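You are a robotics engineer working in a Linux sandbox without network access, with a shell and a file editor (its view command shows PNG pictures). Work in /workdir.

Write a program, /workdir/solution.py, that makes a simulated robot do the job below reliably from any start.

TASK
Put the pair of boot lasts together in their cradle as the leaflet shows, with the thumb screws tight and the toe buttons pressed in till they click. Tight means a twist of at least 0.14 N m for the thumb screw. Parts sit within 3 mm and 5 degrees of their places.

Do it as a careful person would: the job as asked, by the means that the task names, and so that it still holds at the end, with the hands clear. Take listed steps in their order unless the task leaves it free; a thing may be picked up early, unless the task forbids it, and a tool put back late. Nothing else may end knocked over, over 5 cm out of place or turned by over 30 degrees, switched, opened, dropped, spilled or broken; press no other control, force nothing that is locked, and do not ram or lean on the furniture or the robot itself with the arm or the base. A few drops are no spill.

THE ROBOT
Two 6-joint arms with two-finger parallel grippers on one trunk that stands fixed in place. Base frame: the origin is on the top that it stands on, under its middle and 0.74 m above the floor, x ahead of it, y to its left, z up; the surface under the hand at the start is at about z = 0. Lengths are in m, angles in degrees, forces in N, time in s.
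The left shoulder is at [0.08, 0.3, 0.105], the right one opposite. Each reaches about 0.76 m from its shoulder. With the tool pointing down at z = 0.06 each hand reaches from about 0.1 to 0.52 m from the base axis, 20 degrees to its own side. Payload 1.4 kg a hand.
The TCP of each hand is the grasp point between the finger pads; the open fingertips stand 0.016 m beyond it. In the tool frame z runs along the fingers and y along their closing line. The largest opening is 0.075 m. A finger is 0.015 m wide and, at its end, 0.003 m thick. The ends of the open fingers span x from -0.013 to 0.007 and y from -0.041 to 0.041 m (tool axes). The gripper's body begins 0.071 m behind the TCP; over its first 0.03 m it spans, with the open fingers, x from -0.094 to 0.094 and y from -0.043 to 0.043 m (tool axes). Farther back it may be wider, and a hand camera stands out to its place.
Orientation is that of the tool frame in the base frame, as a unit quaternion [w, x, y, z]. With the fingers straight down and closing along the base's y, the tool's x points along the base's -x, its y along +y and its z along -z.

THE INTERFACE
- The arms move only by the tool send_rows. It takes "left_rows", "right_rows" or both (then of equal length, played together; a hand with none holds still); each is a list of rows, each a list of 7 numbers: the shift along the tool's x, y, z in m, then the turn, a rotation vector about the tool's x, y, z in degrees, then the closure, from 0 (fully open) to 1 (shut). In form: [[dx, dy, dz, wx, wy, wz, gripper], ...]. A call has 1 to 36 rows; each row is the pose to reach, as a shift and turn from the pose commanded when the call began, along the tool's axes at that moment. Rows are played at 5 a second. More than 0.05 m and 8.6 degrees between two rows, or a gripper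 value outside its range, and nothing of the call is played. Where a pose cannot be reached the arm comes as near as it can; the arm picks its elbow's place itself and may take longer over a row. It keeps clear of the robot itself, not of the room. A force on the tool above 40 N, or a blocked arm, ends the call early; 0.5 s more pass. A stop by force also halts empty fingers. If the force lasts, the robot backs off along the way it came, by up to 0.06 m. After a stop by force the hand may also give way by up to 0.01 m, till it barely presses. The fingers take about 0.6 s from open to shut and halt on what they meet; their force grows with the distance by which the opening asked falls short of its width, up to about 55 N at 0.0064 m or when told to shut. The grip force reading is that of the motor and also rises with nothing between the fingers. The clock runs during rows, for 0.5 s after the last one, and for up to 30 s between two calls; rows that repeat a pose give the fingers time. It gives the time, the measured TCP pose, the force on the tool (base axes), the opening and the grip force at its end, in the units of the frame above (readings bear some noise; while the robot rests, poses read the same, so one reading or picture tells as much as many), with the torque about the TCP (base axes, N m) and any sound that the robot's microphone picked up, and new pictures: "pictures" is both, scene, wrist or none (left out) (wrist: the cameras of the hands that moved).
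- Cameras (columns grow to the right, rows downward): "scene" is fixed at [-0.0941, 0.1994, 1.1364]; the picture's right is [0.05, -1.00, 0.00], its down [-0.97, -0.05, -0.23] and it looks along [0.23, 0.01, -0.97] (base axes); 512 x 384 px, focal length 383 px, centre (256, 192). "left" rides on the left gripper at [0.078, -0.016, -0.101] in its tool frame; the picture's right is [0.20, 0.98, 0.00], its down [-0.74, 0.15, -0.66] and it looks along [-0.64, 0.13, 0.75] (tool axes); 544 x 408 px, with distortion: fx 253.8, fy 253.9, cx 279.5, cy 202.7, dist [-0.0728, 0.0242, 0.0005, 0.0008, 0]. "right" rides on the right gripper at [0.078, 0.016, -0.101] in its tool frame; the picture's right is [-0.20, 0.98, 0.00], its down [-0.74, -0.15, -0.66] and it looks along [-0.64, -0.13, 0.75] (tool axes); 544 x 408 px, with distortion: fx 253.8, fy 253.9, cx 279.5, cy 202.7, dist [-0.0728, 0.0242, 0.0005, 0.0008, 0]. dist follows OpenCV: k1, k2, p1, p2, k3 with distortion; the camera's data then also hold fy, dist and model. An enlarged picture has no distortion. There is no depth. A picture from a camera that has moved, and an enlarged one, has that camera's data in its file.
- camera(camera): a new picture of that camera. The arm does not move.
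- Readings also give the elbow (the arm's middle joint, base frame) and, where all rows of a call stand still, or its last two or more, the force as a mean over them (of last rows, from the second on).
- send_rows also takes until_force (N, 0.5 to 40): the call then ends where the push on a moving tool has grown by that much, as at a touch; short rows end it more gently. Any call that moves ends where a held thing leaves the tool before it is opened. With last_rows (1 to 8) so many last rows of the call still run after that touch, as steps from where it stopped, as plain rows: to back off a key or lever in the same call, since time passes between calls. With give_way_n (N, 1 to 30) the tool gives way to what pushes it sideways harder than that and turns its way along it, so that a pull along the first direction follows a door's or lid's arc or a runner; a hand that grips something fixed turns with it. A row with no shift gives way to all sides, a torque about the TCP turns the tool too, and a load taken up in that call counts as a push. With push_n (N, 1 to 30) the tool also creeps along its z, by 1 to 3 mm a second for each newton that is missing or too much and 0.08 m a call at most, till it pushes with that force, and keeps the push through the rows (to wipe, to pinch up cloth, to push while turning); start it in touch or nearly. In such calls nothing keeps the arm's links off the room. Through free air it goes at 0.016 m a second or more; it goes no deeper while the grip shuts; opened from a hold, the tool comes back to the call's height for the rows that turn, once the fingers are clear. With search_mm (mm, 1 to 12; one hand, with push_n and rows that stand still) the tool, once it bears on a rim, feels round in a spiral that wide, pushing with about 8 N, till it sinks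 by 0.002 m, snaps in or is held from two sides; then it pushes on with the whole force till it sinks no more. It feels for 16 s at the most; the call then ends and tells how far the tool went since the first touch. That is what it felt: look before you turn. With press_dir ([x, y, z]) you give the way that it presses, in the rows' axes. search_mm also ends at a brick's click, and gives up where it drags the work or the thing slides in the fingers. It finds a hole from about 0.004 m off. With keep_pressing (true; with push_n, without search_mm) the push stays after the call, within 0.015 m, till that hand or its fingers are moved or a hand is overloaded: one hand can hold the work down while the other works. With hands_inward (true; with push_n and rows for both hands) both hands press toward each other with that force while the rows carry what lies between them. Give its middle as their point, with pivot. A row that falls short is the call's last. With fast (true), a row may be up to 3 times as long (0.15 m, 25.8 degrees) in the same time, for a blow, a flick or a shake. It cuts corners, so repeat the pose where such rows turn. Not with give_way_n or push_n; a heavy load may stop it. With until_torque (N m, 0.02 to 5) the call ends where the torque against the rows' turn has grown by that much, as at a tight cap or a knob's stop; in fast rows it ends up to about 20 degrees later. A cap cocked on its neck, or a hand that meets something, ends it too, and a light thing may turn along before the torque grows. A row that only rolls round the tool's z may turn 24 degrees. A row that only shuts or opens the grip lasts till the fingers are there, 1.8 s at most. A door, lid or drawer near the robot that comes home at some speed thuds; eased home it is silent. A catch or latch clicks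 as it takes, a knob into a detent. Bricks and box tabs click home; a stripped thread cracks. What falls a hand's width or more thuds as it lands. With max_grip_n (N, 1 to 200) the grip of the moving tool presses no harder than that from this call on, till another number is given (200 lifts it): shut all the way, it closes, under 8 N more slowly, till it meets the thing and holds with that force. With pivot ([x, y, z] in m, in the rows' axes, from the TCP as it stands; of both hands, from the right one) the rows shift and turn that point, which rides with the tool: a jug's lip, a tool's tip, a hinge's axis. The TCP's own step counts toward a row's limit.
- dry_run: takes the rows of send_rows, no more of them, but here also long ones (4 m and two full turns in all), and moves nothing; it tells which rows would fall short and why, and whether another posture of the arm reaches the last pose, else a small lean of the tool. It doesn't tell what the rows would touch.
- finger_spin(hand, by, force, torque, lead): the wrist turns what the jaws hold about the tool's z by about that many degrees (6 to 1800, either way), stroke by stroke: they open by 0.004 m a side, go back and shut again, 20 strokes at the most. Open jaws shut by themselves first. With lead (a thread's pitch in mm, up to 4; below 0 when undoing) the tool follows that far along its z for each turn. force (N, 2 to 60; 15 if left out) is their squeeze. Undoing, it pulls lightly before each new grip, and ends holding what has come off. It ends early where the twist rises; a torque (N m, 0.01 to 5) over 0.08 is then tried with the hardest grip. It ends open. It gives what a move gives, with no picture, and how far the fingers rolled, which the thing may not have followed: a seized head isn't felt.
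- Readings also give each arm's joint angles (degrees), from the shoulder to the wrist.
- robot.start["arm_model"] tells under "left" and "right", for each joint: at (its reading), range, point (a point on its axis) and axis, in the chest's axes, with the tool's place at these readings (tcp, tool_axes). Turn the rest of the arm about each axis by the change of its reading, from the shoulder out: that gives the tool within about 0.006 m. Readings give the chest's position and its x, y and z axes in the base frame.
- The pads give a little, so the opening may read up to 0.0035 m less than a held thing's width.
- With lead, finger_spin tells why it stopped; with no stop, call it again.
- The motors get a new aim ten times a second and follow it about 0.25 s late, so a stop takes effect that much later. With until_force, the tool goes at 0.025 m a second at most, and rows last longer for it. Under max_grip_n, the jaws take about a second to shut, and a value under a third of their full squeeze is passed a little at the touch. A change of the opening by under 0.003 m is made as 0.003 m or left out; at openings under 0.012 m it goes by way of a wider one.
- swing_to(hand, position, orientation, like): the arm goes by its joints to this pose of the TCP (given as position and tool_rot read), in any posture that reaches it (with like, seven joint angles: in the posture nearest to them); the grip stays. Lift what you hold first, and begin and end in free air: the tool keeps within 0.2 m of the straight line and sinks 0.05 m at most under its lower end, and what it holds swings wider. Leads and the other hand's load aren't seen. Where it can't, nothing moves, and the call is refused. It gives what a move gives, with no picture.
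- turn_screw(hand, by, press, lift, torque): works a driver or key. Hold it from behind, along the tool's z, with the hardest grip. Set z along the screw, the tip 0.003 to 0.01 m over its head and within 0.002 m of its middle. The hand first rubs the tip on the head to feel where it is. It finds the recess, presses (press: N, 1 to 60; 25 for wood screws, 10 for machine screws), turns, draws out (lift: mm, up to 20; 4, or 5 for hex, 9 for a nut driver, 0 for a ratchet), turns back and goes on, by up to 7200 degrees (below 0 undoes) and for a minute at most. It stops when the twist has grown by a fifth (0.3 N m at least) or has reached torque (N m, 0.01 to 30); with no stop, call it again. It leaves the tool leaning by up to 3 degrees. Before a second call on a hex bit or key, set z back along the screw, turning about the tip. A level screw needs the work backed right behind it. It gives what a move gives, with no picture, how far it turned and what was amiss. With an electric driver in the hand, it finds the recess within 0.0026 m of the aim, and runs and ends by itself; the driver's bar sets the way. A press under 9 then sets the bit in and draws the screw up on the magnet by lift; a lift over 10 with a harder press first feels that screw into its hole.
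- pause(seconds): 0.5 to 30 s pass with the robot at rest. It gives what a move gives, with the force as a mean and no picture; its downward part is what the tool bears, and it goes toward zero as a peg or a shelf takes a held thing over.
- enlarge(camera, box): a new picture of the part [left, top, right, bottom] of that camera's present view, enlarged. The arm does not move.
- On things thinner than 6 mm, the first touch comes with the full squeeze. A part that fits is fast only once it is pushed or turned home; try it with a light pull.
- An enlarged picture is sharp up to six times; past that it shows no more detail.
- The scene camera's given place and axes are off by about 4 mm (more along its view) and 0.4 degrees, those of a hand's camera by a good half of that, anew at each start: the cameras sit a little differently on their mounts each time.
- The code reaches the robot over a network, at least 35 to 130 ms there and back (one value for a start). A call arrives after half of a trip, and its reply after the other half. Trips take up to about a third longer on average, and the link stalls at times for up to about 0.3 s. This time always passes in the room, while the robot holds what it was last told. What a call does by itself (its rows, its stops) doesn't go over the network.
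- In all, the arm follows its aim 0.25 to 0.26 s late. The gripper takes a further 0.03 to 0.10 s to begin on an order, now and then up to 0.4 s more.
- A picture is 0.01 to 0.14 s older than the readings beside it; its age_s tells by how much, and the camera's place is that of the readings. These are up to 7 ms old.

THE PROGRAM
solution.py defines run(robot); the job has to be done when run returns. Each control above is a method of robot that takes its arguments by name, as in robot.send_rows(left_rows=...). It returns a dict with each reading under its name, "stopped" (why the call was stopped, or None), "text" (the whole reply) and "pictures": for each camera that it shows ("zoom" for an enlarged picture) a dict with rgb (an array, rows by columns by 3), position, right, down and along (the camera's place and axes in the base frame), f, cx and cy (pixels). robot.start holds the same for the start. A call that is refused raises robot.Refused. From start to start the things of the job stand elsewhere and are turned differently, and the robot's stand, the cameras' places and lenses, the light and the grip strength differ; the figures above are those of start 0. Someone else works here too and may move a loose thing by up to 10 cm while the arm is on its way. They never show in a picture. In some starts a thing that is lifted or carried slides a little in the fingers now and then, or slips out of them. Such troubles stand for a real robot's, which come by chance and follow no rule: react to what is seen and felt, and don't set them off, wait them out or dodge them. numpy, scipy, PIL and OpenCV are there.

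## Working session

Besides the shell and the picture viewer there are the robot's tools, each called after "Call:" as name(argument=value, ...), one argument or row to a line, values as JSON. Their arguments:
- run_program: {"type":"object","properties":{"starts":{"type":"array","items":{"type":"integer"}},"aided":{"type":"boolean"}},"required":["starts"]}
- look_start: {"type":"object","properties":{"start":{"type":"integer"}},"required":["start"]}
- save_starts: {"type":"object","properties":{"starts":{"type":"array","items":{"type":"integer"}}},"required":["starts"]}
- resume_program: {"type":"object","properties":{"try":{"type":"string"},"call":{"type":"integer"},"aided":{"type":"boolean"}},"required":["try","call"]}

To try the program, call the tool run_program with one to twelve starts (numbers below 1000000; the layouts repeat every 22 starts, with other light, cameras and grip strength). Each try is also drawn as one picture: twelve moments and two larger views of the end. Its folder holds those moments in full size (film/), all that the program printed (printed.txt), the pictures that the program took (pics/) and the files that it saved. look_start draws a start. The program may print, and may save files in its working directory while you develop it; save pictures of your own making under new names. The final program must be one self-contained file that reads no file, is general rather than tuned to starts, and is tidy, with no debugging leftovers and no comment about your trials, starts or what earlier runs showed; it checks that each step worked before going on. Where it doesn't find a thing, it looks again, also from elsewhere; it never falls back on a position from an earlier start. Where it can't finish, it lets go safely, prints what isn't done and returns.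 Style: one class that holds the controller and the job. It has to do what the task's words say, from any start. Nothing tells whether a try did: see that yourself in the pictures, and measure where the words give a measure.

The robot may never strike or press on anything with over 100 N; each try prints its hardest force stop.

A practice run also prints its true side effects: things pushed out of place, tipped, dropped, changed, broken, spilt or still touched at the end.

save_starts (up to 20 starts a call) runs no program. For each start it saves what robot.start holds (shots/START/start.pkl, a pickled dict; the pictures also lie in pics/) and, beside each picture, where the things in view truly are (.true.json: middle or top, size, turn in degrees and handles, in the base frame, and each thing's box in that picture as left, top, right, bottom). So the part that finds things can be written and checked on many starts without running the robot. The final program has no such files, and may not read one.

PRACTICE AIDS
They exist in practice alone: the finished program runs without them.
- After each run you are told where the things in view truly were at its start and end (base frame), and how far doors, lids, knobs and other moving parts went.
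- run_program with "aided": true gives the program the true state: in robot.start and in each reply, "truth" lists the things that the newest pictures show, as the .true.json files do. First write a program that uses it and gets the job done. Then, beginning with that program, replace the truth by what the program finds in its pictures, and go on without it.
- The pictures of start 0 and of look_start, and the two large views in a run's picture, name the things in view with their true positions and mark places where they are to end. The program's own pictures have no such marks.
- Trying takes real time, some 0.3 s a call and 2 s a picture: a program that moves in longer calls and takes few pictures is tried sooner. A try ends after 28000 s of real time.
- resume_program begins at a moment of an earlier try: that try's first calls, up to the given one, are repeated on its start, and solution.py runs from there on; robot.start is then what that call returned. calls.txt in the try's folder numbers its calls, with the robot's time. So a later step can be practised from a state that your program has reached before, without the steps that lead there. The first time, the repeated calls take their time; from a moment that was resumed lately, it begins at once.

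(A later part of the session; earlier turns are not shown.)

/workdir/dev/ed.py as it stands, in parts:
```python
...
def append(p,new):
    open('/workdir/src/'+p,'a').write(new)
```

View /workdir/tmp/ends.png

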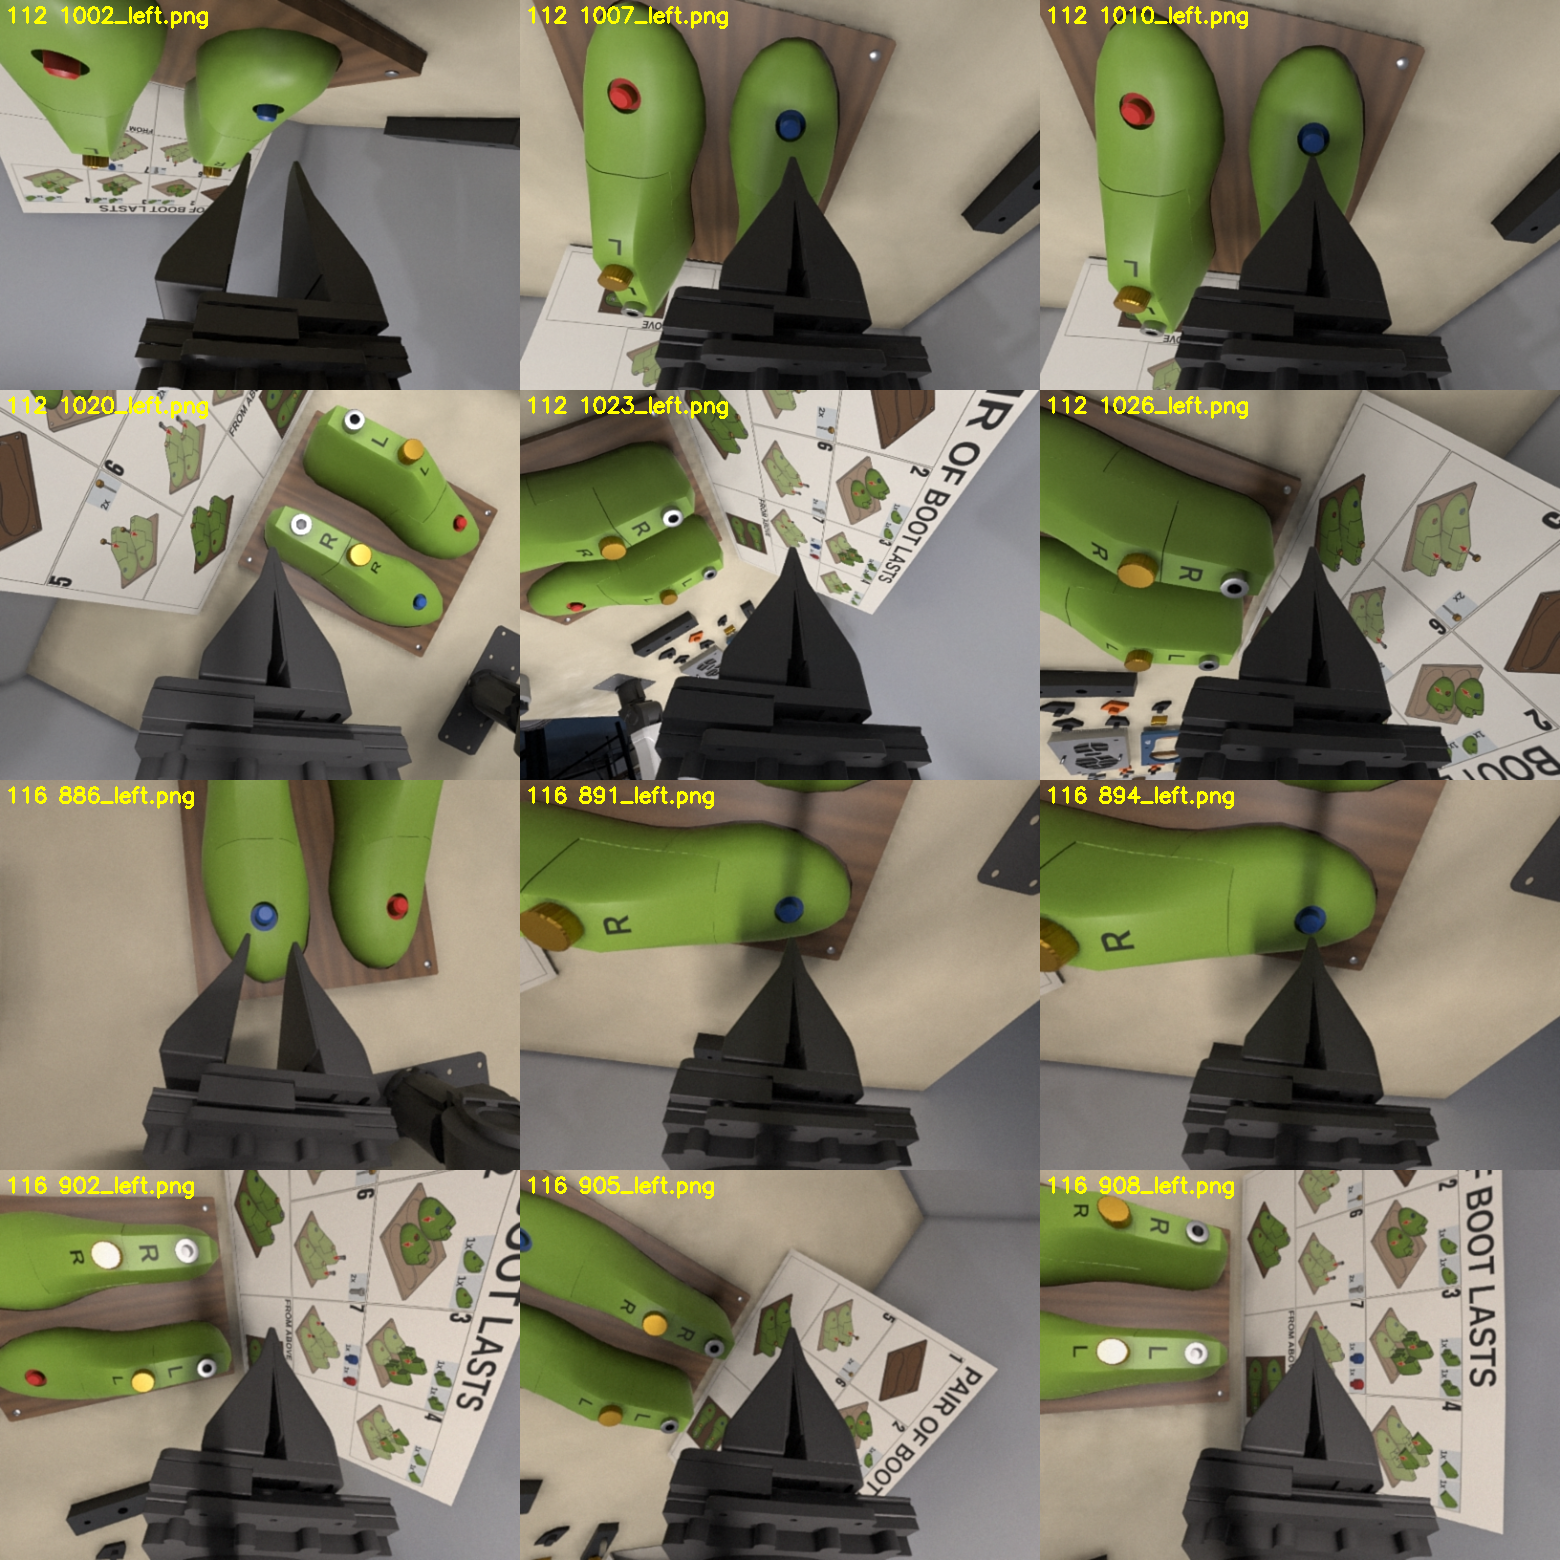

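Call:
run_program(
  starts=[120,121,122,123,124,125,126,127,128,129,137,139],
  aided=false,
)

```text
start 120: the program ran to its end; ended at 1116 s after 723 calls; force stops 0; side effects: none; picture: runs/040_start120/film.png
truly, at the start (base frame, m): left forepart middle [0.246, 0.098, 0.031], turned 45.0 degrees; left heel part middle [0.417, 0.086, 0.049], turned -177.0 degrees; left instep block middle [0.457, -0.054, 0.024], turned 159.0 degrees; steel thimble middle [0.111, 0.105, 0.021], turned 77.0 degrees; right forepart middle [0.174, 0.487, 0.031], turned 165.0 degrees; right heel part middle [0.417, 0.474, 0.049], turned 177.0 degrees; right instep block middle [0.471, 0.595, 0.024], turned -159.0 degrees; steel thimble middle [0.39, 0.646, 0.021], turned 116.0 degrees; thumb screw middle [0.389, 0.209, 0.016], turned -74.0 degrees; red toe button middle [0.421, 0.146, 0.007], turned 106.0 degrees; thumb screw middle [0.205, 0.657, 0.008], turned 127.0 degrees; brass size insert middle [0.385, -0.235, 0.008], turned -90.0 degrees; thumb nut middle [0.468, -0.218, 0.027], turned 90.0 degrees; black tread block middle [0.301, -0.235, 0.01], turned -97.0 degrees; guide pin middle [0.468, -0.158, 0.027], turned 90.0 degrees; blue mould frame middle [0.418, -0.45, 0.016], turned -90.0 degrees
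truly, at the end (base frame, m): left forepart middle [0.279, 0.221, 0.036], turned -180.0 degrees; left heel part middle [0.403, 0.217, 0.054], turned -180.0 degrees; left instep block middle [0.342, 0.219, 0.079], turned -180.0 degrees; steel thimble middle [0.434, 0.221, 0.09], turned 112.0 degrees; right forepart middle [0.278, 0.339, 0.036], turned 179.0 degrees; right heel part middle [0.402, 0.342, 0.054], turned 179.0 degrees; right instep block middle [0.341, 0.341, 0.079], turned 179.0 degrees; steel thimble middle [0.433, 0.337, 0.09], turned 41.0 degrees; thumb screw middle [0.37, 0.338, 0.082], turned 135.0 degrees; red toe button middle [0.251, 0.221, 0.041], turned 138.0 degrees; thumb screw middle [0.37, 0.221, 0.082], turned 165.0 degrees; blue toe button middle [0.251, 0.339, 0.041], turned 108.0 degrees; leaflet middle [0.597, 0.28, 0.133], turned -90.0 degrees; thumb nut middle [0.468, -0.218, 0.027], turned 90.0 degrees; guide pin middle [0.468, -0.158, 0.027], turned 90.0 degrees; brass size insert middle [0.385, -0.235, 0.008], turned -90.0 degrees
Both lasts are assembled in the cradle.

start 121: the program ran to its end; ended at 1276 s after 769 calls; force stops 0; side effects: none; picture: runs/040_start121/film.png
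truly, at the start (base frame, m): left forepart middle [0.252, 0.08, 0.031], turned -177.0 degrees; left heel part middle [0.417, 0.086, 0.049], turned -177.0 degrees; left instep block middle [0.467, -0.043, 0.024], turned -173.0 degrees; steel thimble middle [0.341, 0.235, 0.026], turned -139.0 degrees; right forepart middle [0.067, 0.556, 0.031], turned -45.0 degrees; right heel part middle [0.307, 0.453, 0.049], turned -178.0 degrees; right instep block middle [0.413, 0.558, 0.024], turned -173.0 degrees; steel thimble middle [0.184, 0.479, 0.021], turned 153.0 degrees; thumb screw middle [0.074, 0.135, 0.007], turned 164.0 degrees; red toe button middle [0.374, 0.15, 0.007], turned -43.0 degrees; thumb screw middle [0.442, 0.639, 0.008], turned -19.0 degrees; blue toe button middle [0.306, 0.36, 0.012], turned 113.0 degrees; brass size insert middle [0.385, -0.235, 0.008], turned -90.0 degrees; thumb nut middle [0.468, -0.218, 0.027], turned 90.0 degrees; black tread block middle [0.301, -0.235, 0.01], turned -97.0 degrees; guide pin middle [0.468, -0.158, 0.027], turned 90.0 degrees
truly, at the end (base frame, m): left forepart middle [0.279, 0.222, 0.036], turned 180.0 degrees; left heel part middle [0.403, 0.218, 0.054], turned 180.0 degrees; left instep block middle [0.341, 0.22, 0.079], turned -180.0 degrees; steel thimble middle [0.434, 0.222, 0.09], turned -111.0 degrees; right forepart middle [0.278, 0.339, 0.036], turned 180.0 degrees; right heel part middle [0.402, 0.342, 0.054], turned 179.0 degrees; right instep block middle [0.341, 0.341, 0.079], turned -180.0 degrees; steel thimble middle [0.434, 0.338, 0.09], turned 134.0 degrees; thumb screw middle [0.37, 0.222, 0.082], turned -180.0 degrees; red toe button middle [0.251, 0.222, 0.041], turned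 130.0 degrees; thumb screw middle [0.369, 0.338, 0.082], turned 129.0 degrees; blue toe button middle [0.25, 0.339, 0.041], turned 105.0 degrees; leaflet middle [0.597, 0.28, 0.133], turned -90.0 degrees; thumb nut middle [0.468, -0.218, 0.027], turned 90.0 degrees; guide pin middle [0.468, -0.158, 0.027], turned 90.0 degrees; brass size insert middle [0.385, -0.235, 0.008], turned -90.0 degrees
Both lasts are assembled in the cradle.

start 122: the program ran to its end; ended at 1397 s after 830 calls; force stops 0; side effects: none; picture: runs/040_start122/film.png
truly, at the start (base frame, m): left forepart middle [0.125, 0.116, 0.031], turned 176.0 degrees; left heel part middle [0.391, 0.079, 0.049], turned 12.0 degrees; left instep block middle [0.401, -0.071, 0.024], turned 169.0 degrees; steel thimble middle [0.157, -0.029, 0.021], turned -90.0 degrees; right forepart middle [0.123, 0.505, 0.031], turned -146.0 degrees; right heel part middle [0.341, 0.45, 0.049], turned 9.0 degrees; right instep block middle [0.498, 0.61, 0.024], turned -156.0 degrees; steel thimble middle [0.178, 0.319, 0.021], turned 21.0 degrees; thumb screw middle [0.251, 0.212, 0.014], turned -140.0 degrees; thumb screw middle [0.381, 0.335, 0.016], turned -102.0 degrees; blue toe button middle [0.229, 0.34, 0.012], turned 91.0 degrees; brass size insert middle [0.385, -0.235, 0.008], turned -90.0 degrees; thumb nut middle [0.468, -0.218, 0.027], turned 90.0 degrees; black tread block middle [0.301, -0.235, 0.01], turned -97.0 degrees; guide pin middle [0.468, -0.158, 0.027], turned 90.0 degrees; black tread block middle [0.386, -0.151, 0.01], turned -101.0 degrees
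truly, at the end (base frame, m): left forepart middle [0.279, 0.221, 0.036], turned -179.0 degrees; left heel part middle [0.403, 0.218, 0.054], turned -180.0 degrees; left instep block middle [0.341, 0.22, 0.079], turned -179.0 degrees; steel thimble middle [0.434, 0.337, 0.09], turned 45.0 degrees; right forepart middle [0.279, 0.339, 0.036], turned 179.0 degrees; right heel part middle [0.402, 0.342, 0.054], turned 179.0 degrees; right instep block middle [0.341, 0.34, 0.079], turned 179.0 degrees; steel thimble middle [0.434, 0.222, 0.09], turned -45.0 degrees; thumb screw middle [0.37, 0.221, 0.082], turned -150.0 degrees; red toe button middle [0.251, 0.221, 0.041], turned -170.0 degrees; thumb screw middle [0.37, 0.338, 0.082], turned 104.0 degrees; blue toe button middle [0.251, 0.339, 0.041], turned 142.0 degrees; leaflet middle [0.594, 0.289, 0.133], turned -90.0 degrees; thumb nut middle [0.468, -0.218, 0.027], turned 90.0 degrees; brass size insert middle [0.385, -0.235, 0.008], turned -90.0 degrees; black tread block middle [0.386, -0.151, 0.01], turned -101.0 degrees
Both lasts are assembled in the cradle.

start 123: the program ran to its end; ended at 1282 s after 813 calls; force stops 0; side effects: none; picture: runs/040_start123/film.png
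truly, at the start (base frame, m): left forepart middle [0.169, 0.08, 0.031], turned 3.0 degrees; left heel part middle [0.381, 0.095, 0.049], turned -17.0 degrees; left instep block middle [0.469, -0.038, 0.024], turned 176.0 degrees; steel thimble middle [0.387, -0.093, 0.021], turned 126.0 degrees; right forepart middle [0.183, 0.5, 0.031], turned -5.0 degrees; right heel part middle [0.378, 0.464, 0.049], turned 172.0 degrees; right instep block middle [0.427, 0.564, 0.024], turned -174.0 degrees; steel thimble middle [0.573, 0.615, 0.021], turned 1.0 degrees; thumb screw middle [0.22, -0.08, 0.007], turned -151.0 degrees; red toe button middle [0.212, 0.217, 0.012], turned -150.0 degrees; thumb screw middle [0.577, 0.54, 0.007], turned -53.0 degrees; blue toe button middle [0.166, 0.261, 0.007], turned 178.0 degrees; brass size insert middle [0.385, -0.235, 0.008], turned -90.0 degrees; thumb nut middle [0.468, -0.218, 0.027], turned 90.0 degrees; black tread block middle [0.301, -0.235, 0.01], turned -97.0 degrees; guide pin middle [0.468, -0.158, 0.027], turned 90.0 degrees
truly, at the end (base frame, m): left forepart middle [0.277, 0.221, 0.036], turned 180.0 degrees; left heel part middle [0.401, 0.216, 0.054], turned 180.0 degrees; left instep block middle [0.34, 0.219, 0.079], turned -180.0 degrees; steel thimble middle [0.433, 0.337, 0.09], turned -175.0 degrees; right forepart middle [0.278, 0.339, 0.036], turned 179.0 degrees; right heel part middle [0.402, 0.341, 0.054], turned 179.0 degrees; right instep block middle [0.341, 0.34, 0.079], turned 179.0 degrees; steel thimble middle [0.432, 0.221, 0.09], turned -29.0 degrees; thumb screw middle [0.369, 0.338, 0.082], turned -36.0 degrees; red toe button middle [0.25, 0.221, 0.041], turned 172.0 degrees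; thumb screw middle [0.368, 0.221, 0.082], turned 43.0 degrees; blue toe button middle [0.251, 0.339, 0.041], turned 155.0 degrees; thumb nut middle [0.468, -0.218, 0.027], turned 90.0 degrees; guide pin middle [0.468, -0.158, 0.027], turned 90.0 degrees; brass size insert middle [0.385, -0.235, 0.008], turned -90.0 degrees; black tread block middle [0.301, -0.235, 0.01], turned -97.0 degrees
Both lasts are assembled in the cradle.

start 124: the program ran to its end; ended at 1419 s after 912 calls; force stops 0; side effects: none; picture: runs/040_start124/film.png
truly, at the start (base frame, m): left forepart middle [0.202, -0.007, 0.031], turned -41.0 degrees; left heel part middle [0.387, -0.001, 0.049], turned 175.0 degrees; left instep block middle [0.4, -0.105, 0.024], turned -177.0 degrees; right forepart middle [0.208, 0.391, 0.031], turned 153.0 degrees; right heel part middle [0.417, 0.374, 0.049], turned 177.0 degrees; right instep block middle [0.496, 0.5, 0.024], turned -175.0 degrees; thumb nut middle [0.468, -0.318, 0.027], turned 90.0 degrees; brass size insert middle [0.385, -0.335, 0.008], turned -90.0 degrees; black tread block middle [0.386, -0.251, 0.01], turned -101.0 degrees; guide pin middle [0.468, -0.258, 0.027], turned 90.0 degrees; black tread block middle [0.301, -0.335, 0.01], turned -97.0 degrees; orange tread block middle [0.3, -0.25, 0.01], turned -43.0 degrees; black tread block middle [0.215, -0.336, 0.01], turned -56.0 degrees; black tread block middle [0.21, -0.248, 0.01], turned -117.0 degrees; leaflet middle [0.597, 0.18, 0.133], turned -90.0 degrees; blue mould frame middle [0.418, -0.55, 0.016], turned -90.0 degrees
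truly, at the end (base frame, m): left forepart middle [0.277, 0.122, 0.036], turned 180.0 degrees; left heel part middle [0.401, 0.117, 0.054], turned 180.0 degrees; left instep block middle [0.34, 0.119, 0.079], turned 180.0 degrees; steel thimble middle [0.434, 0.237, 0.09], turned 15.0 degrees; right forepart middle [0.279, 0.237, 0.036], turned -180.0 degrees; right heel part middle [0.403, 0.241, 0.054], turned -180.0 degrees; right instep block middle [0.342, 0.239, 0.079], turned 180.0 degrees; steel thimble middle [0.432, 0.12, 0.09], turned 98.0 degrees; thumb screw middle [0.37, 0.237, 0.082], turned 118.0 degrees; thumb screw middle [0.368, 0.121, 0.082], turned 150.0 degrees; blue toe button middle [0.251, 0.237, 0.041], turned 76.0 degrees; leaflet middle [0.597, 0.18, 0.133], turned -90.0 degrees; orange tread block middle [0.3, -0.25, 0.01], turned -43.0 degrees; black tread block middle [0.21, -0.248, 0.01], turned -117.0 degrees; brass size insert middle [0.385, -0.335, 0.008], turned -90.0 degrees; black tread block middle [0.301, -0.335, 0.01], turned -97.0 degrees
Both lasts are assembled in the cradle.

start 125: the program ran to its end; ended at 934 s after 522 calls; force stops 0; side effects: none; picture: runs/040_start125/film.png
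truly, at the start (base frame, m): left forepart middle [0.112, 0.165, 0.031], turned 176.0 degrees; left heel part middle [0.367, 0.136, 0.049], turned -177.0 degrees; left instep block middle [0.388, 0.008, 0.024], turned -163.0 degrees; right forepart middle [0.04, 0.477, 0.031], turned 72.0 degrees; right heel part middle [0.335, 0.516, 0.049], turned -23.0 degrees; steel thimble middle [-0.019, 0.636, 0.021], turned 62.0 degrees; thumb screw middle [0.268, -0.041, 0.008], turned -34.0 degrees; red toe button middle [0.174, -0.021, 0.007], turned -132.0 degrees; thumb screw middle [0.345, 0.372, 0.016], turned -137.0 degrees; blue mould frame middle [0.368, -0.4, 0.016], turned -90.0 degrees; leaflet middle [0.547, 0.33, 0.133], turned -90.0 degrees; thumb nut middle [0.418, -0.168, 0.027], turned 90.0 degrees; brass size insert middle [0.335, -0.185, 0.008], turned -90.0 degrees; leaflet middle [0.547, -0.4, 0.133], turned -90.0 degrees; guide pin middle [0.418, -0.108, 0.027], turned 90.0 degrees; black tread block middle [0.251, -0.185, 0.01], turned -97.0 degrees
truly, at the end (base frame, m): left forepart middle [0.228, 0.271, 0.036], turned 180.0 degrees; left heel part middle [0.352, 0.267, 0.054], turned 180.0 degrees; left instep block middle [0.29, 0.27, 0.079], turned 179.0 degrees; steel thimble middle [0.383, 0.271, 0.09], turned -25.0 degrees; right forepart middle [0.022, 0.478, 0.031], turned 91.0 degrees; right heel part middle [0.335, 0.516, 0.049], turned -23.0 degrees; right instep block middle [0.358, 0.654, 0.024], turned -166.0 degrees; steel thimble middle [-0.019, 0.636, 0.021], turned 62.0 degrees; thumb screw middle [0.268, -0.041, 0.008], turned -34.0 degrees; red toe button middle [0.2, 0.272, 0.041], turned -154.0 degrees; thumb screw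 middle [0.319, 0.271, 0.082], turned 132.0 degrees; blue toe button middle [0.334, 0.731, 0.007], turned 49.0 degrees; leaflet middle [0.547, 0.33, 0.133], turned -90.0 degrees; black tread block middle [0.251, -0.185, 0.01], turned -97.0 degrees; orange tread block middle [0.25, -0.1, 0.01], turned -43.0 degrees; black tread block middle [0.165, -0.186, 0.01], turned -56.0 degrees
Not done: right fore (not in place), right heel (not in place), right instep (not in place), right screw (not in place), right thimble (not in place), right button (not in place)

start 126: the program ran to its end; ended at 1320 s after 809 calls; force stops 0; side effects: none; picture: runs/040_start126/film.png
truly, at the start (base frame, m): left forepart middle [0.21, 0.197, 0.031], turned 26.0 degrees; left heel part middle [0.395, 0.172, 0.049], turned -171.0 degrees; left instep block middle [0.422, 0.064, 0.024], turned 174.0 degrees; steel thimble middle [0.341, 0.01, 0.021], turned -46.0 degrees; right forepart middle [0.074, 0.455, 0.031], turned 145.0 degrees; right heel part middle [0.392, 0.544, 0.049], turned 163.0 degrees; steel thimble middle [0.3, 0.769, 0.021], turned 156.0 degrees; thumb screw middle [0.409, 0.339, 0.013], turned -4.0 degrees; red toe button middle [0.289, 0.009, 0.007], turned 71.0 degrees; thumb screw middle [0.019, 0.609, 0.008], turned 127.0 degrees; blue toe button middle [0.525, 0.621, 0.007], turned 85.0 degrees; blue mould frame middle [0.418, -0.35, 0.016], turned -90.0 degrees; brass size insert middle [0.385, -0.135, 0.008], turned -90.0 degrees; leaflet middle [0.588, 0.373, 0.133], turned -92.0 degrees; leaflet middle [0.597, -0.35, 0.133], turned -90.0 degrees; thumb nut middle [0.468, -0.118, 0.027], turned 90.0 degrees
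truly, at the end (base frame, m): left forepart middle [0.279, 0.323, 0.036], turned 180.0 degrees; left heel part middle [0.403, 0.318, 0.054], turned 180.0 degrees; left instep block middle [0.341, 0.32, 0.079], turned 180.0 degrees; steel thimble middle [0.433, 0.437, 0.09], turned 43.0 degrees; right forepart middle [0.278, 0.439, 0.036], turned 179.0 degrees; right heel part middle [0.402, 0.441, 0.054], turned 179.0 degrees; right instep block middle [0.341, 0.441, 0.079], turned 180.0 degrees; steel thimble middle [0.434, 0.322, 0.09], turned 66.0 degrees; thumb screw middle [0.37, 0.322, 0.082], turned 10.0 degrees; red toe button middle [0.251, 0.323, 0.041], turned 150.0 degrees; thumb screw middle [0.369, 0.438, 0.082], turned 128.0 degrees; blue toe button middle [0.25, 0.439, 0.041], turned 137.0 degrees; leaflet middle [0.588, 0.373, 0.133], turned -92.0 degrees; thumb nut middle [0.468, -0.118, 0.027], turned 90.0 degrees; brass size insert middle [0.385, -0.135, 0.008], turned -90.0 degrees; black tread block middle [0.301, -0.135, 0.01], turned -97.0 degrees
Both lasts are assembled in the cradle.

start 127: the program ran to its end; ended at 1951 s after 1111 calls; force stops 1, the hardest at 40 N; side effects: last plug r is still touched; picture: runs/040_start127/film.png
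truly, at the start (base frame, m): left forepart middle [0.184, -0.116, 0.031], turned 71.0 degrees; left heel part middle [0.411, -0.105, 0.049], turned -179.0 degrees; left instep block middle [0.427, -0.194, 0.024], turned -176.0 degrees; steel thimble middle [0.092, 0.077, 0.021], turned 4.0 degrees; right forepart middle [0.244, 0.296, 0.031], turned 172.0 degrees; right heel part middle [0.417, 0.274, 0.049], turned 177.0 degrees; right instep block middle [0.531, 0.38, 0.024], turned -173.0 degrees; steel thimble middle [0.143, 0.188, 0.021], turned 81.0 degrees; thumb screw middle [0.068, -0.102, 0.007], turned 100.0 degrees; red toe button middle [0.521, -0.241, 0.007], turned 137.0 degrees; thumb screw middle [0.23, 0.47, 0.008], turned 41.0 degrees; blue toe button middle [0.122, 0.145, 0.007], turned 46.0 degrees; black tread block middle [0.386, -0.351, 0.01], turned -101.0 degrees; guide pin middle [0.468, -0.358, 0.027], turned 90.0 degrees; orange tread block middle [0.3, -0.35, 0.01], turned -43.0 degrees; thumb nut middle [0.468, -0.418, 0.027], turned 90.0 degrees
truly, at the end (base frame, m): left forepart middle [0.277, 0.021, 0.036], turned 180.0 degrees; left heel part middle [0.401, 0.018, 0.054], turned -180.0 degrees; left instep block middle [0.34, 0.019, 0.079], turned -180.0 degrees; steel thimble middle [0.432, 0.022, 0.09], turned 88.0 degrees; right forepart middle [0.277, 0.138, 0.036], turned 180.0 degrees; right heel part middle [0.401, 0.141, 0.054], turned 179.0 degrees; right instep block middle [0.34, 0.14, 0.079], turned 180.0 degrees; steel thimble middle [0.432, 0.137, 0.09], turned 169.0 degrees; thumb screw middle [0.368, 0.022, 0.082], turned 159.0 degrees; red toe button middle [0.249, 0.021, 0.041], turned 159.0 degrees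; thumb screw middle [0.369, 0.138, 0.082], turned -154.0 degrees; blue toe button middle [0.359, -0.186, 0.402], turned -44.0 degrees; black tread block middle [0.386, -0.351, 0.01], turned -101.0 degrees; orange tread block middle [0.3, -0.35, 0.01], turned -43.0 degrees
Not done: right button (not in place)

start 128: the program ran to its end; ended at 1168 s after 771 calls; force stops 0; side effects: none; picture: runs/040_start128/film.png
truly, at the start (base frame, m): left forepart middle [0.213, 0.212, 0.031], turned 177.0 degrees; left heel part middle [0.417, 0.186, 0.049], turned -177.0 degrees; left instep block middle [0.407, 0.06, 0.024], turned -179.0 degrees; steel thimble middle [0.237, 0.094, 0.021], turned -127.0 degrees; right forepart middle [0.099, 0.524, 0.031], turned 60.0 degrees; right heel part middle [0.381, 0.583, 0.049], turned -174.0 degrees; right instep block middle [0.412, 0.685, 0.024], turned 173.0 degrees; steel thimble middle [0.424, 0.762, 0.021], turned -82.0 degrees; thumb screw middle [0.597, 0.112, 0.008], turned -142.0 degrees; thumb screw middle [0.105, 0.723, 0.008], turned 44.0 degrees; blue mould frame middle [0.418, -0.35, 0.016], turned -90.0 degrees; brass size insert middle [0.385, -0.135, 0.008], turned -90.0 degrees; leaflet middle [0.597, -0.35, 0.133], turned -90.0 degrees; thumb nut middle [0.468, -0.118, 0.027], turned 90.0 degrees; black tread block middle [0.301, -0.135, 0.01], turned -97.0 degrees; leaflet middle [0.587, 0.473, 0.133], turned -87.0 degrees
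truly, at the end (base frame, m): left forepart middle [0.279, 0.322, 0.036], turned -180.0 degrees; left heel part middle [0.403, 0.318, 0.054], turned 180.0 degrees; left instep block middle [0.342, 0.32, 0.079], turned -180.0 degrees; steel thimble middle [0.434, 0.438, 0.09], turned -66.0 degrees; right forepart middle [0.279, 0.439, 0.036], turned 179.0 degrees; right heel part middle [0.403, 0.442, 0.054], turned 179.0 degrees; right instep block middle [0.342, 0.441, 0.079], turned 179.0 degrees; steel thimble middle [0.434, 0.321, 0.09], turned -171.0 degrees; thumb screw middle [0.37, 0.438, 0.082], turned 169.0 degrees; red toe button middle [0.251, 0.322, 0.041], turned 176.0 degrees; thumb screw middle [0.37, 0.322, 0.082], turned -139.0 degrees; blue toe button middle [0.251, 0.439, 0.041], turned -138.0 degrees; thumb nut middle [0.468, -0.118, 0.027], turned 90.0 degrees; brass size insert middle [0.385, -0.135, 0.008], turned -90.0 degrees; black tread block middle [0.301, -0.135, 0.01], turned -97.0 degrees; guide pin middle [0.468, -0.058, 0.027], turned 90.0 degrees
Both lasts are assembled in the cradle.

start 129: the program ran to its end; ended at 1246 s after 806 calls; force stops 0; side effects: none; picture: runs/040_start129/film.png
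truly, at the start (base frame, m): left forepart middle [0.212, -0.135, 0.031], turned -156.0 degrees; left heel part middle [0.399, -0.103, 0.049], turned -172.0 degrees; left instep block middle [0.477, -0.212, 0.024], turned -164.0 degrees; steel thimble middle [0.372, -0.184, 0.021], turned -134.0 degrees; right forepart middle [0.213, 0.256, 0.031], turned -163.0 degrees; right heel part middle [0.417, 0.274, 0.049], turned 177.0 degrees; right instep block middle [0.443, 0.379, 0.024], turned -174.0 degrees; steel thimble middle [0.441, 0.448, 0.021], turned 62.0 degrees; thumb screw middle [0.331, 0.045, 0.016], turned 59.0 degrees; red toe button middle [0.484, -0.28, 0.007], turned 88.0 degrees; thumb screw middle [0.222, 0.345, 0.007], turned -88.0 degrees; blue toe button middle [0.246, 0.124, 0.012], turned 179.0 degrees; black tread block middle [0.386, -0.351, 0.01], turned -101.0 degrees; guide pin middle [0.468, -0.358, 0.027], turned 90.0 degrees; orange tread block middle [0.3, -0.35, 0.01], turned -43.0 degrees; thumb nut middle [0.468, -0.418, 0.027], turned 90.0 degrees
truly, at the end (base frame, m): left forepart middle [0.277, 0.022, 0.036], turned 180.0 degrees; left heel part middle [0.401, 0.017, 0.054], turned 179.0 degrees; left instep block middle [0.34, 0.02, 0.079], turned 180.0 degrees; steel thimble middle [0.432, 0.021, 0.09], turned -106.0 degrees; right forepart middle [0.277, 0.137, 0.036], turned -180.0 degrees; right heel part middle [0.401, 0.141, 0.054], turned 180.0 degrees; right instep block middle [0.34, 0.139, 0.079], turned 179.0 degrees; steel thimble middle [0.432, 0.137, 0.09], turned 16.0 degrees; thumb screw middle [0.368, 0.021, 0.082], turned -168.0 degrees; red toe button middle [0.249, 0.023, 0.041], turned -146.0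 degrees; thumb screw middle [0.368, 0.137, 0.082], turned 5.0 degrees; blue toe button middle [0.249, 0.137, 0.041], turned 179.0 degrees; guide pin middle [0.468, -0.358, 0.027], turned 90.0 degrees; black tread block middle [0.386, -0.351, 0.01], turned -101.0 degrees; orange tread block middle [0.3, -0.35, 0.01], turned -43.0 degrees
Both lasts are assembled in the cradle.

start 137: the simulator could not run this start; take another

start 139: the program ran to its end; ended at 1792 s after 1035 calls; force stops 0; side effects: none; picture: runs/040_start139/film.png
truly, at the start (base frame, m): left forepart middle [0.202, -0.07, 0.031], turned -177.0 degrees; left heel part middle [0.367, -0.064, 0.049], turned -177.0 degrees; left instep block middle [0.398, -0.198, 0.024], turned -154.0 degrees; steel thimble middle [0.098, 0.074, 0.021], turned -66.0 degrees; right forepart middle [0.211, 0.329, 0.031], turned -79.0 degrees; right heel part middle [0.367, 0.324, 0.049], turned 177.0 degrees; right instep block middle [0.44, 0.447, 0.024], turned 165.0 degrees; steel thimble middle [-0.015, 0.308, 0.021], turned 127.0 degrees; thumb screw middle [0.052, -0.103, 0.007], turned 173.0 degrees; red toe button middle [0.222, 0.065, 0.012], turned 26.0 degrees; thumb screw middle [0.157, 0.21, 0.015], turned 141.0 degrees; guide pin middle [0.418, -0.308, 0.027], turned 90.0 degrees; thumb nut middle [0.418, -0.368, 0.027], turned 90.0 degrees; black tread block middle [0.336, -0.301, 0.01], turned -101.0 degrees; brass size insert middle [0.335, -0.385, 0.008], turned -90.0 degrees; orange tread block middle [0.25, -0.3, 0.01], turned -43.0 degrees
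truly, at the end (base frame, m): left forepart middle [0.228, 0.072, 0.036], turned 179.0 degrees; left heel part middle [0.353, 0.068, 0.054], turned -180.0 degrees; left instep block middle [0.291, 0.069, 0.079], turned 180.0 degrees; steel thimble middle [0.384, 0.072, 0.09], turned -36.0 degrees; right forepart middle [0.228, 0.187, 0.036], turned -180.0 degrees; right heel part middle [0.352, 0.191, 0.054], turned 180.0 degrees; right instep block middle [0.291, 0.19, 0.079], turned 180.0 degrees; steel thimble middle [0.384, 0.187, 0.09], turned 89.0 degrees; thumb screw middle [0.319, 0.187, 0.082], turned -147.0 degrees; red toe button middle [0.201, 0.072, 0.041], turned 94.0 degrees; thumb screw middle [0.32, 0.072, 0.082], turned 165.0 degrees; blue toe button middle [0.201, 0.187, 0.041], turned 140.0 degrees; guide pin middle [0.418, -0.308, 0.027], turned 90.0 degrees; black tread block middle [0.336, -0.301, 0.01], turned -101.0 degrees; leaflet middle [0.547, 0.13, 0.133], turned -90.0 degrees; thumb nut middle [0.418, -0.368, 0.027], turned 90.0 degrees
Both lasts are assembled in the cradle.
```

View /workdir/runs/040_start125/film.png

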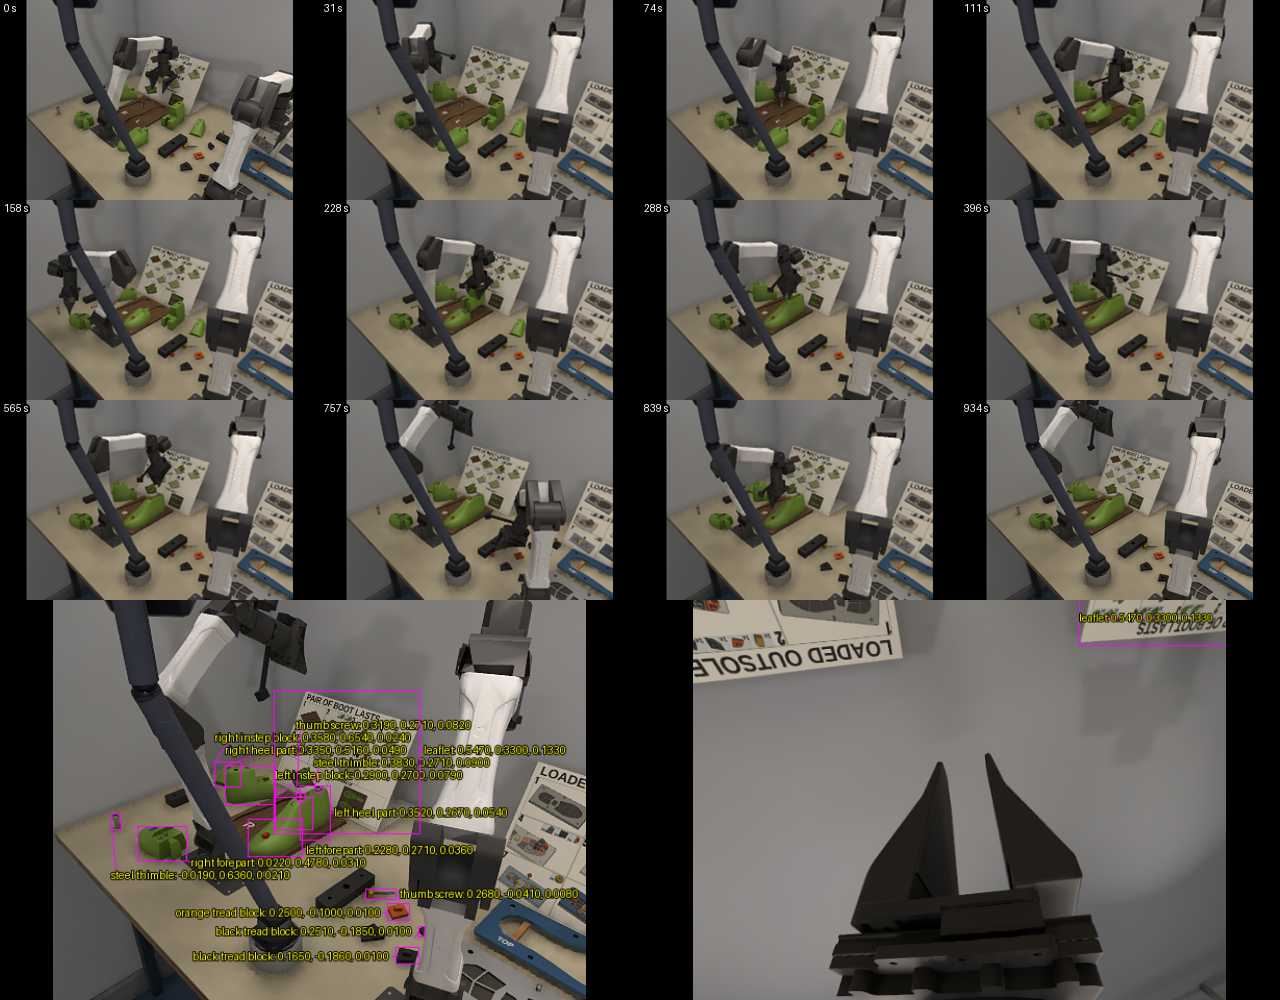

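```bash
cd /workdir; cat > dev/pm.py <<'EOF'
import sys,glob,os,cv2,numpy as np,json
d,a,b=sys.argv[1],int(sys.argv[2]),int(sys.argv[3]);cols=int(sys.argv[4]) if len(sys.argv)>4 else 6;zoom=os.environ.get('Z')
fs=sorted(glob.glob('/workdir/runs/'+d+'/pics/*.png'),key=lambda f:int(os.path.basename(f).split('_')[0]))
fs=[f for f in fs if a<=int(os.path.basename(f).split('_')[0])<=b and (zoom or 'zoom' not in f)]
w=1800//cols;t=[]
for f in fs:
    im=cv2.resize(cv2.imread(f),(w,w*3//4),interpolation=cv2.INTER_AREA);cv2.putText(im,os.path.basename(f)[:-4],(3,16),0,.55,(0,255,255),2);t.append(im)
t+=[t[0]*0]*(-len(t)%cols);print(len(fs))
cv2.imwrite('/workdir/tmp/m.png',np.vstack([np.hstack(t[i:i+cols]) for i in range(0,len(t),cols)]))
EOF
awk '{c=$4; gsub("send_rows","s",c); gsub("dry_run","d",c); gsub("camera","C",c); gsub("enlarge","z",c); gsub("swing_to","W",c); if (NR%10==0) printf " |%s:%ds| ", $1,$2; printf "%s", c}' runs/040_start125/calls.txt; echo; ls runs/040_start125/pics/*.png | xargs -n1 basename | sort -n | tr '\n' ' ' | sed 's/.png//g; s/_left/L/g; s/_right/R/g; s/_zoom/z/g'; cat runs/040_start125/pics/$(ls runs/040_start125/pics | grep json | sort -n | sed -n 20p)
```

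```text
WsWsCdsCz |10:17s| dsCdsCzzzd |20:31s| sCzzdsCdsC |30:62s| dssCzsCzss |40:75s| ssCzdsCzss |50:88s| sssCzdssCs |60:100s| CssssCdsCs |70:114s| ssCsCsssss |80:123s| sssCdsCsCs |90:137s| ssWdsCdsCd |100:149s| sCdsCdsCds |110:166s| CdsCdsCdsC |120:180s| dsCdsCdsCd |130:194s| sCdssCsCss |140:213s| sCdsCsssCs |150:224s| ssCssssCss |160:237s| ssssCsdsCs |170:249s| CssssCdsCs |180:263s| ssCsssCssC |190:272s| sssssssssC |200:288s| sdsCzsCzss |210:304s| sssCzdsCzs |220:317s| ssCzsssCzs |230:324s| ssssssssCz |240:337s| sdsCzsCzss |250:350s| ssCzssssss |260:374s| CzsssssCzs |270:403s| ssssssssss |280:443s| ssssssssWs |290:481s| sCzssWssCz |300:493s| ssWssCzdss |310:506s| CzsCzsssss |320:516s| CzdsCzssCz |330:526s| sCzsssssss |340:537s| ssCzsdsCzs |350:573s| CzsWssdsCd |360:610s| sCdsCdsCds |370:647s| sCzsCzsWss |380:674s| dsCdsCdsCd |390:688s| sCdsdsCdsC |400:747s| dssCzsCzss |410:762s| sssCzdsCzs |420:776s| ssssCzsdsC |430:797s| zsCzsssssC |440:808s| zdsCzsssCz |450:821s| sssCzssssC |460:830s| zdsdsCzsCz |470:843s| ssssWsdsCd |480:865s| sCdsCdsCds |490:875s| CdsCdsCdsC |500:890s| dsCdsCdsCd |510:917s| sCdsCdsCds |520:928s| Cds
000L 000R 000_scene 006_scene 009L 010z 014L 018L 019z 021z 022z 026L 027z 028z 031L 035L 041L 042z 044L 045z 051L 052z 056L 057z 065L 066z 071L 073L 079L 083L 087L 090L 100L 104L 106L 114L 117L 121L 124L 128L 132L 135L 139L 142L 145L 149L 152L 155L 160L 162L 166L 170L 174L 178L 184L 192L 196L 198L 204L 207L 211L 215L 219L 229L 234L 235z 237L 238z 245L 246z 249L 250z 254L 255z 260L 261z 271L 272z 277L 278z 280L 281z 286L 287z 295L 297z 303L 304z 331L 332z 338L 339z 345L 346z 351L 352z 354L 355z 361L 362z 365L 366z 369L 370z 372L 373z 384L 385z 390L 391z 393L 394z 402L 405L 408L 411L 416L 417z 419L 420z 427L 431L 434L 437L 442R 446R 450R 452z 454R 455z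 461R 462z 465R 466z 472R 473z 478R 479z 481R 482z 488R 489z 492R 493z 497R 498z 502R 503z 508R 509z 514L 515z 518L 519z 528L 531L 534L 537L 540L 543L 547L 550L 553L 556L 559L 562L 565L 568L 571L {"position": [0.2981, 0.3115, 0.131], "right": [-0.7935, 0.6084, -0.0138], "down": [0.3497, 0.4744, 0.8078], "along": [0.498, 0.6362, -0.5892], "f": 710.3, "cx": 253.3, "cy": 487.0, "age_s": 0.037}
```

```bash
cd /workdir; python3 dev/pm.py 040_start125 87 150 4; sed -n 80,100p runs/040_start125/calls.txt; grep -l . runs/0*_start15/lines.txt runs/0*_start37/lines.txt runs/0*_start59/lines.txt
```

```text
16
80 123.8 s send_rows
81 125.3 s send_rows
82 127.3 s send_rows
83 127.5 s camera
84 128.4 s dry_run
85 131.8 s send_rows
86 132.0 s camera
87 134.2 s send_rows
88 134.3 s camera
89 136.1 s send_rows
90 137.7 s send_rows
91 139.6 s send_rows
92 140.5 s swing_to
93 140.9 s dry_run
94 143.4 s send_rows
95 143.5 s camera
96 144.5 s dry_run
97 147.0 s send_rows
98 147.1 s camera
99 147.5 s dry_run
100 149.6 s send_rows
runs/031_start15/lines.txt
runs/034_start37/lines.txt
runs/036_start59/lines.txt
```

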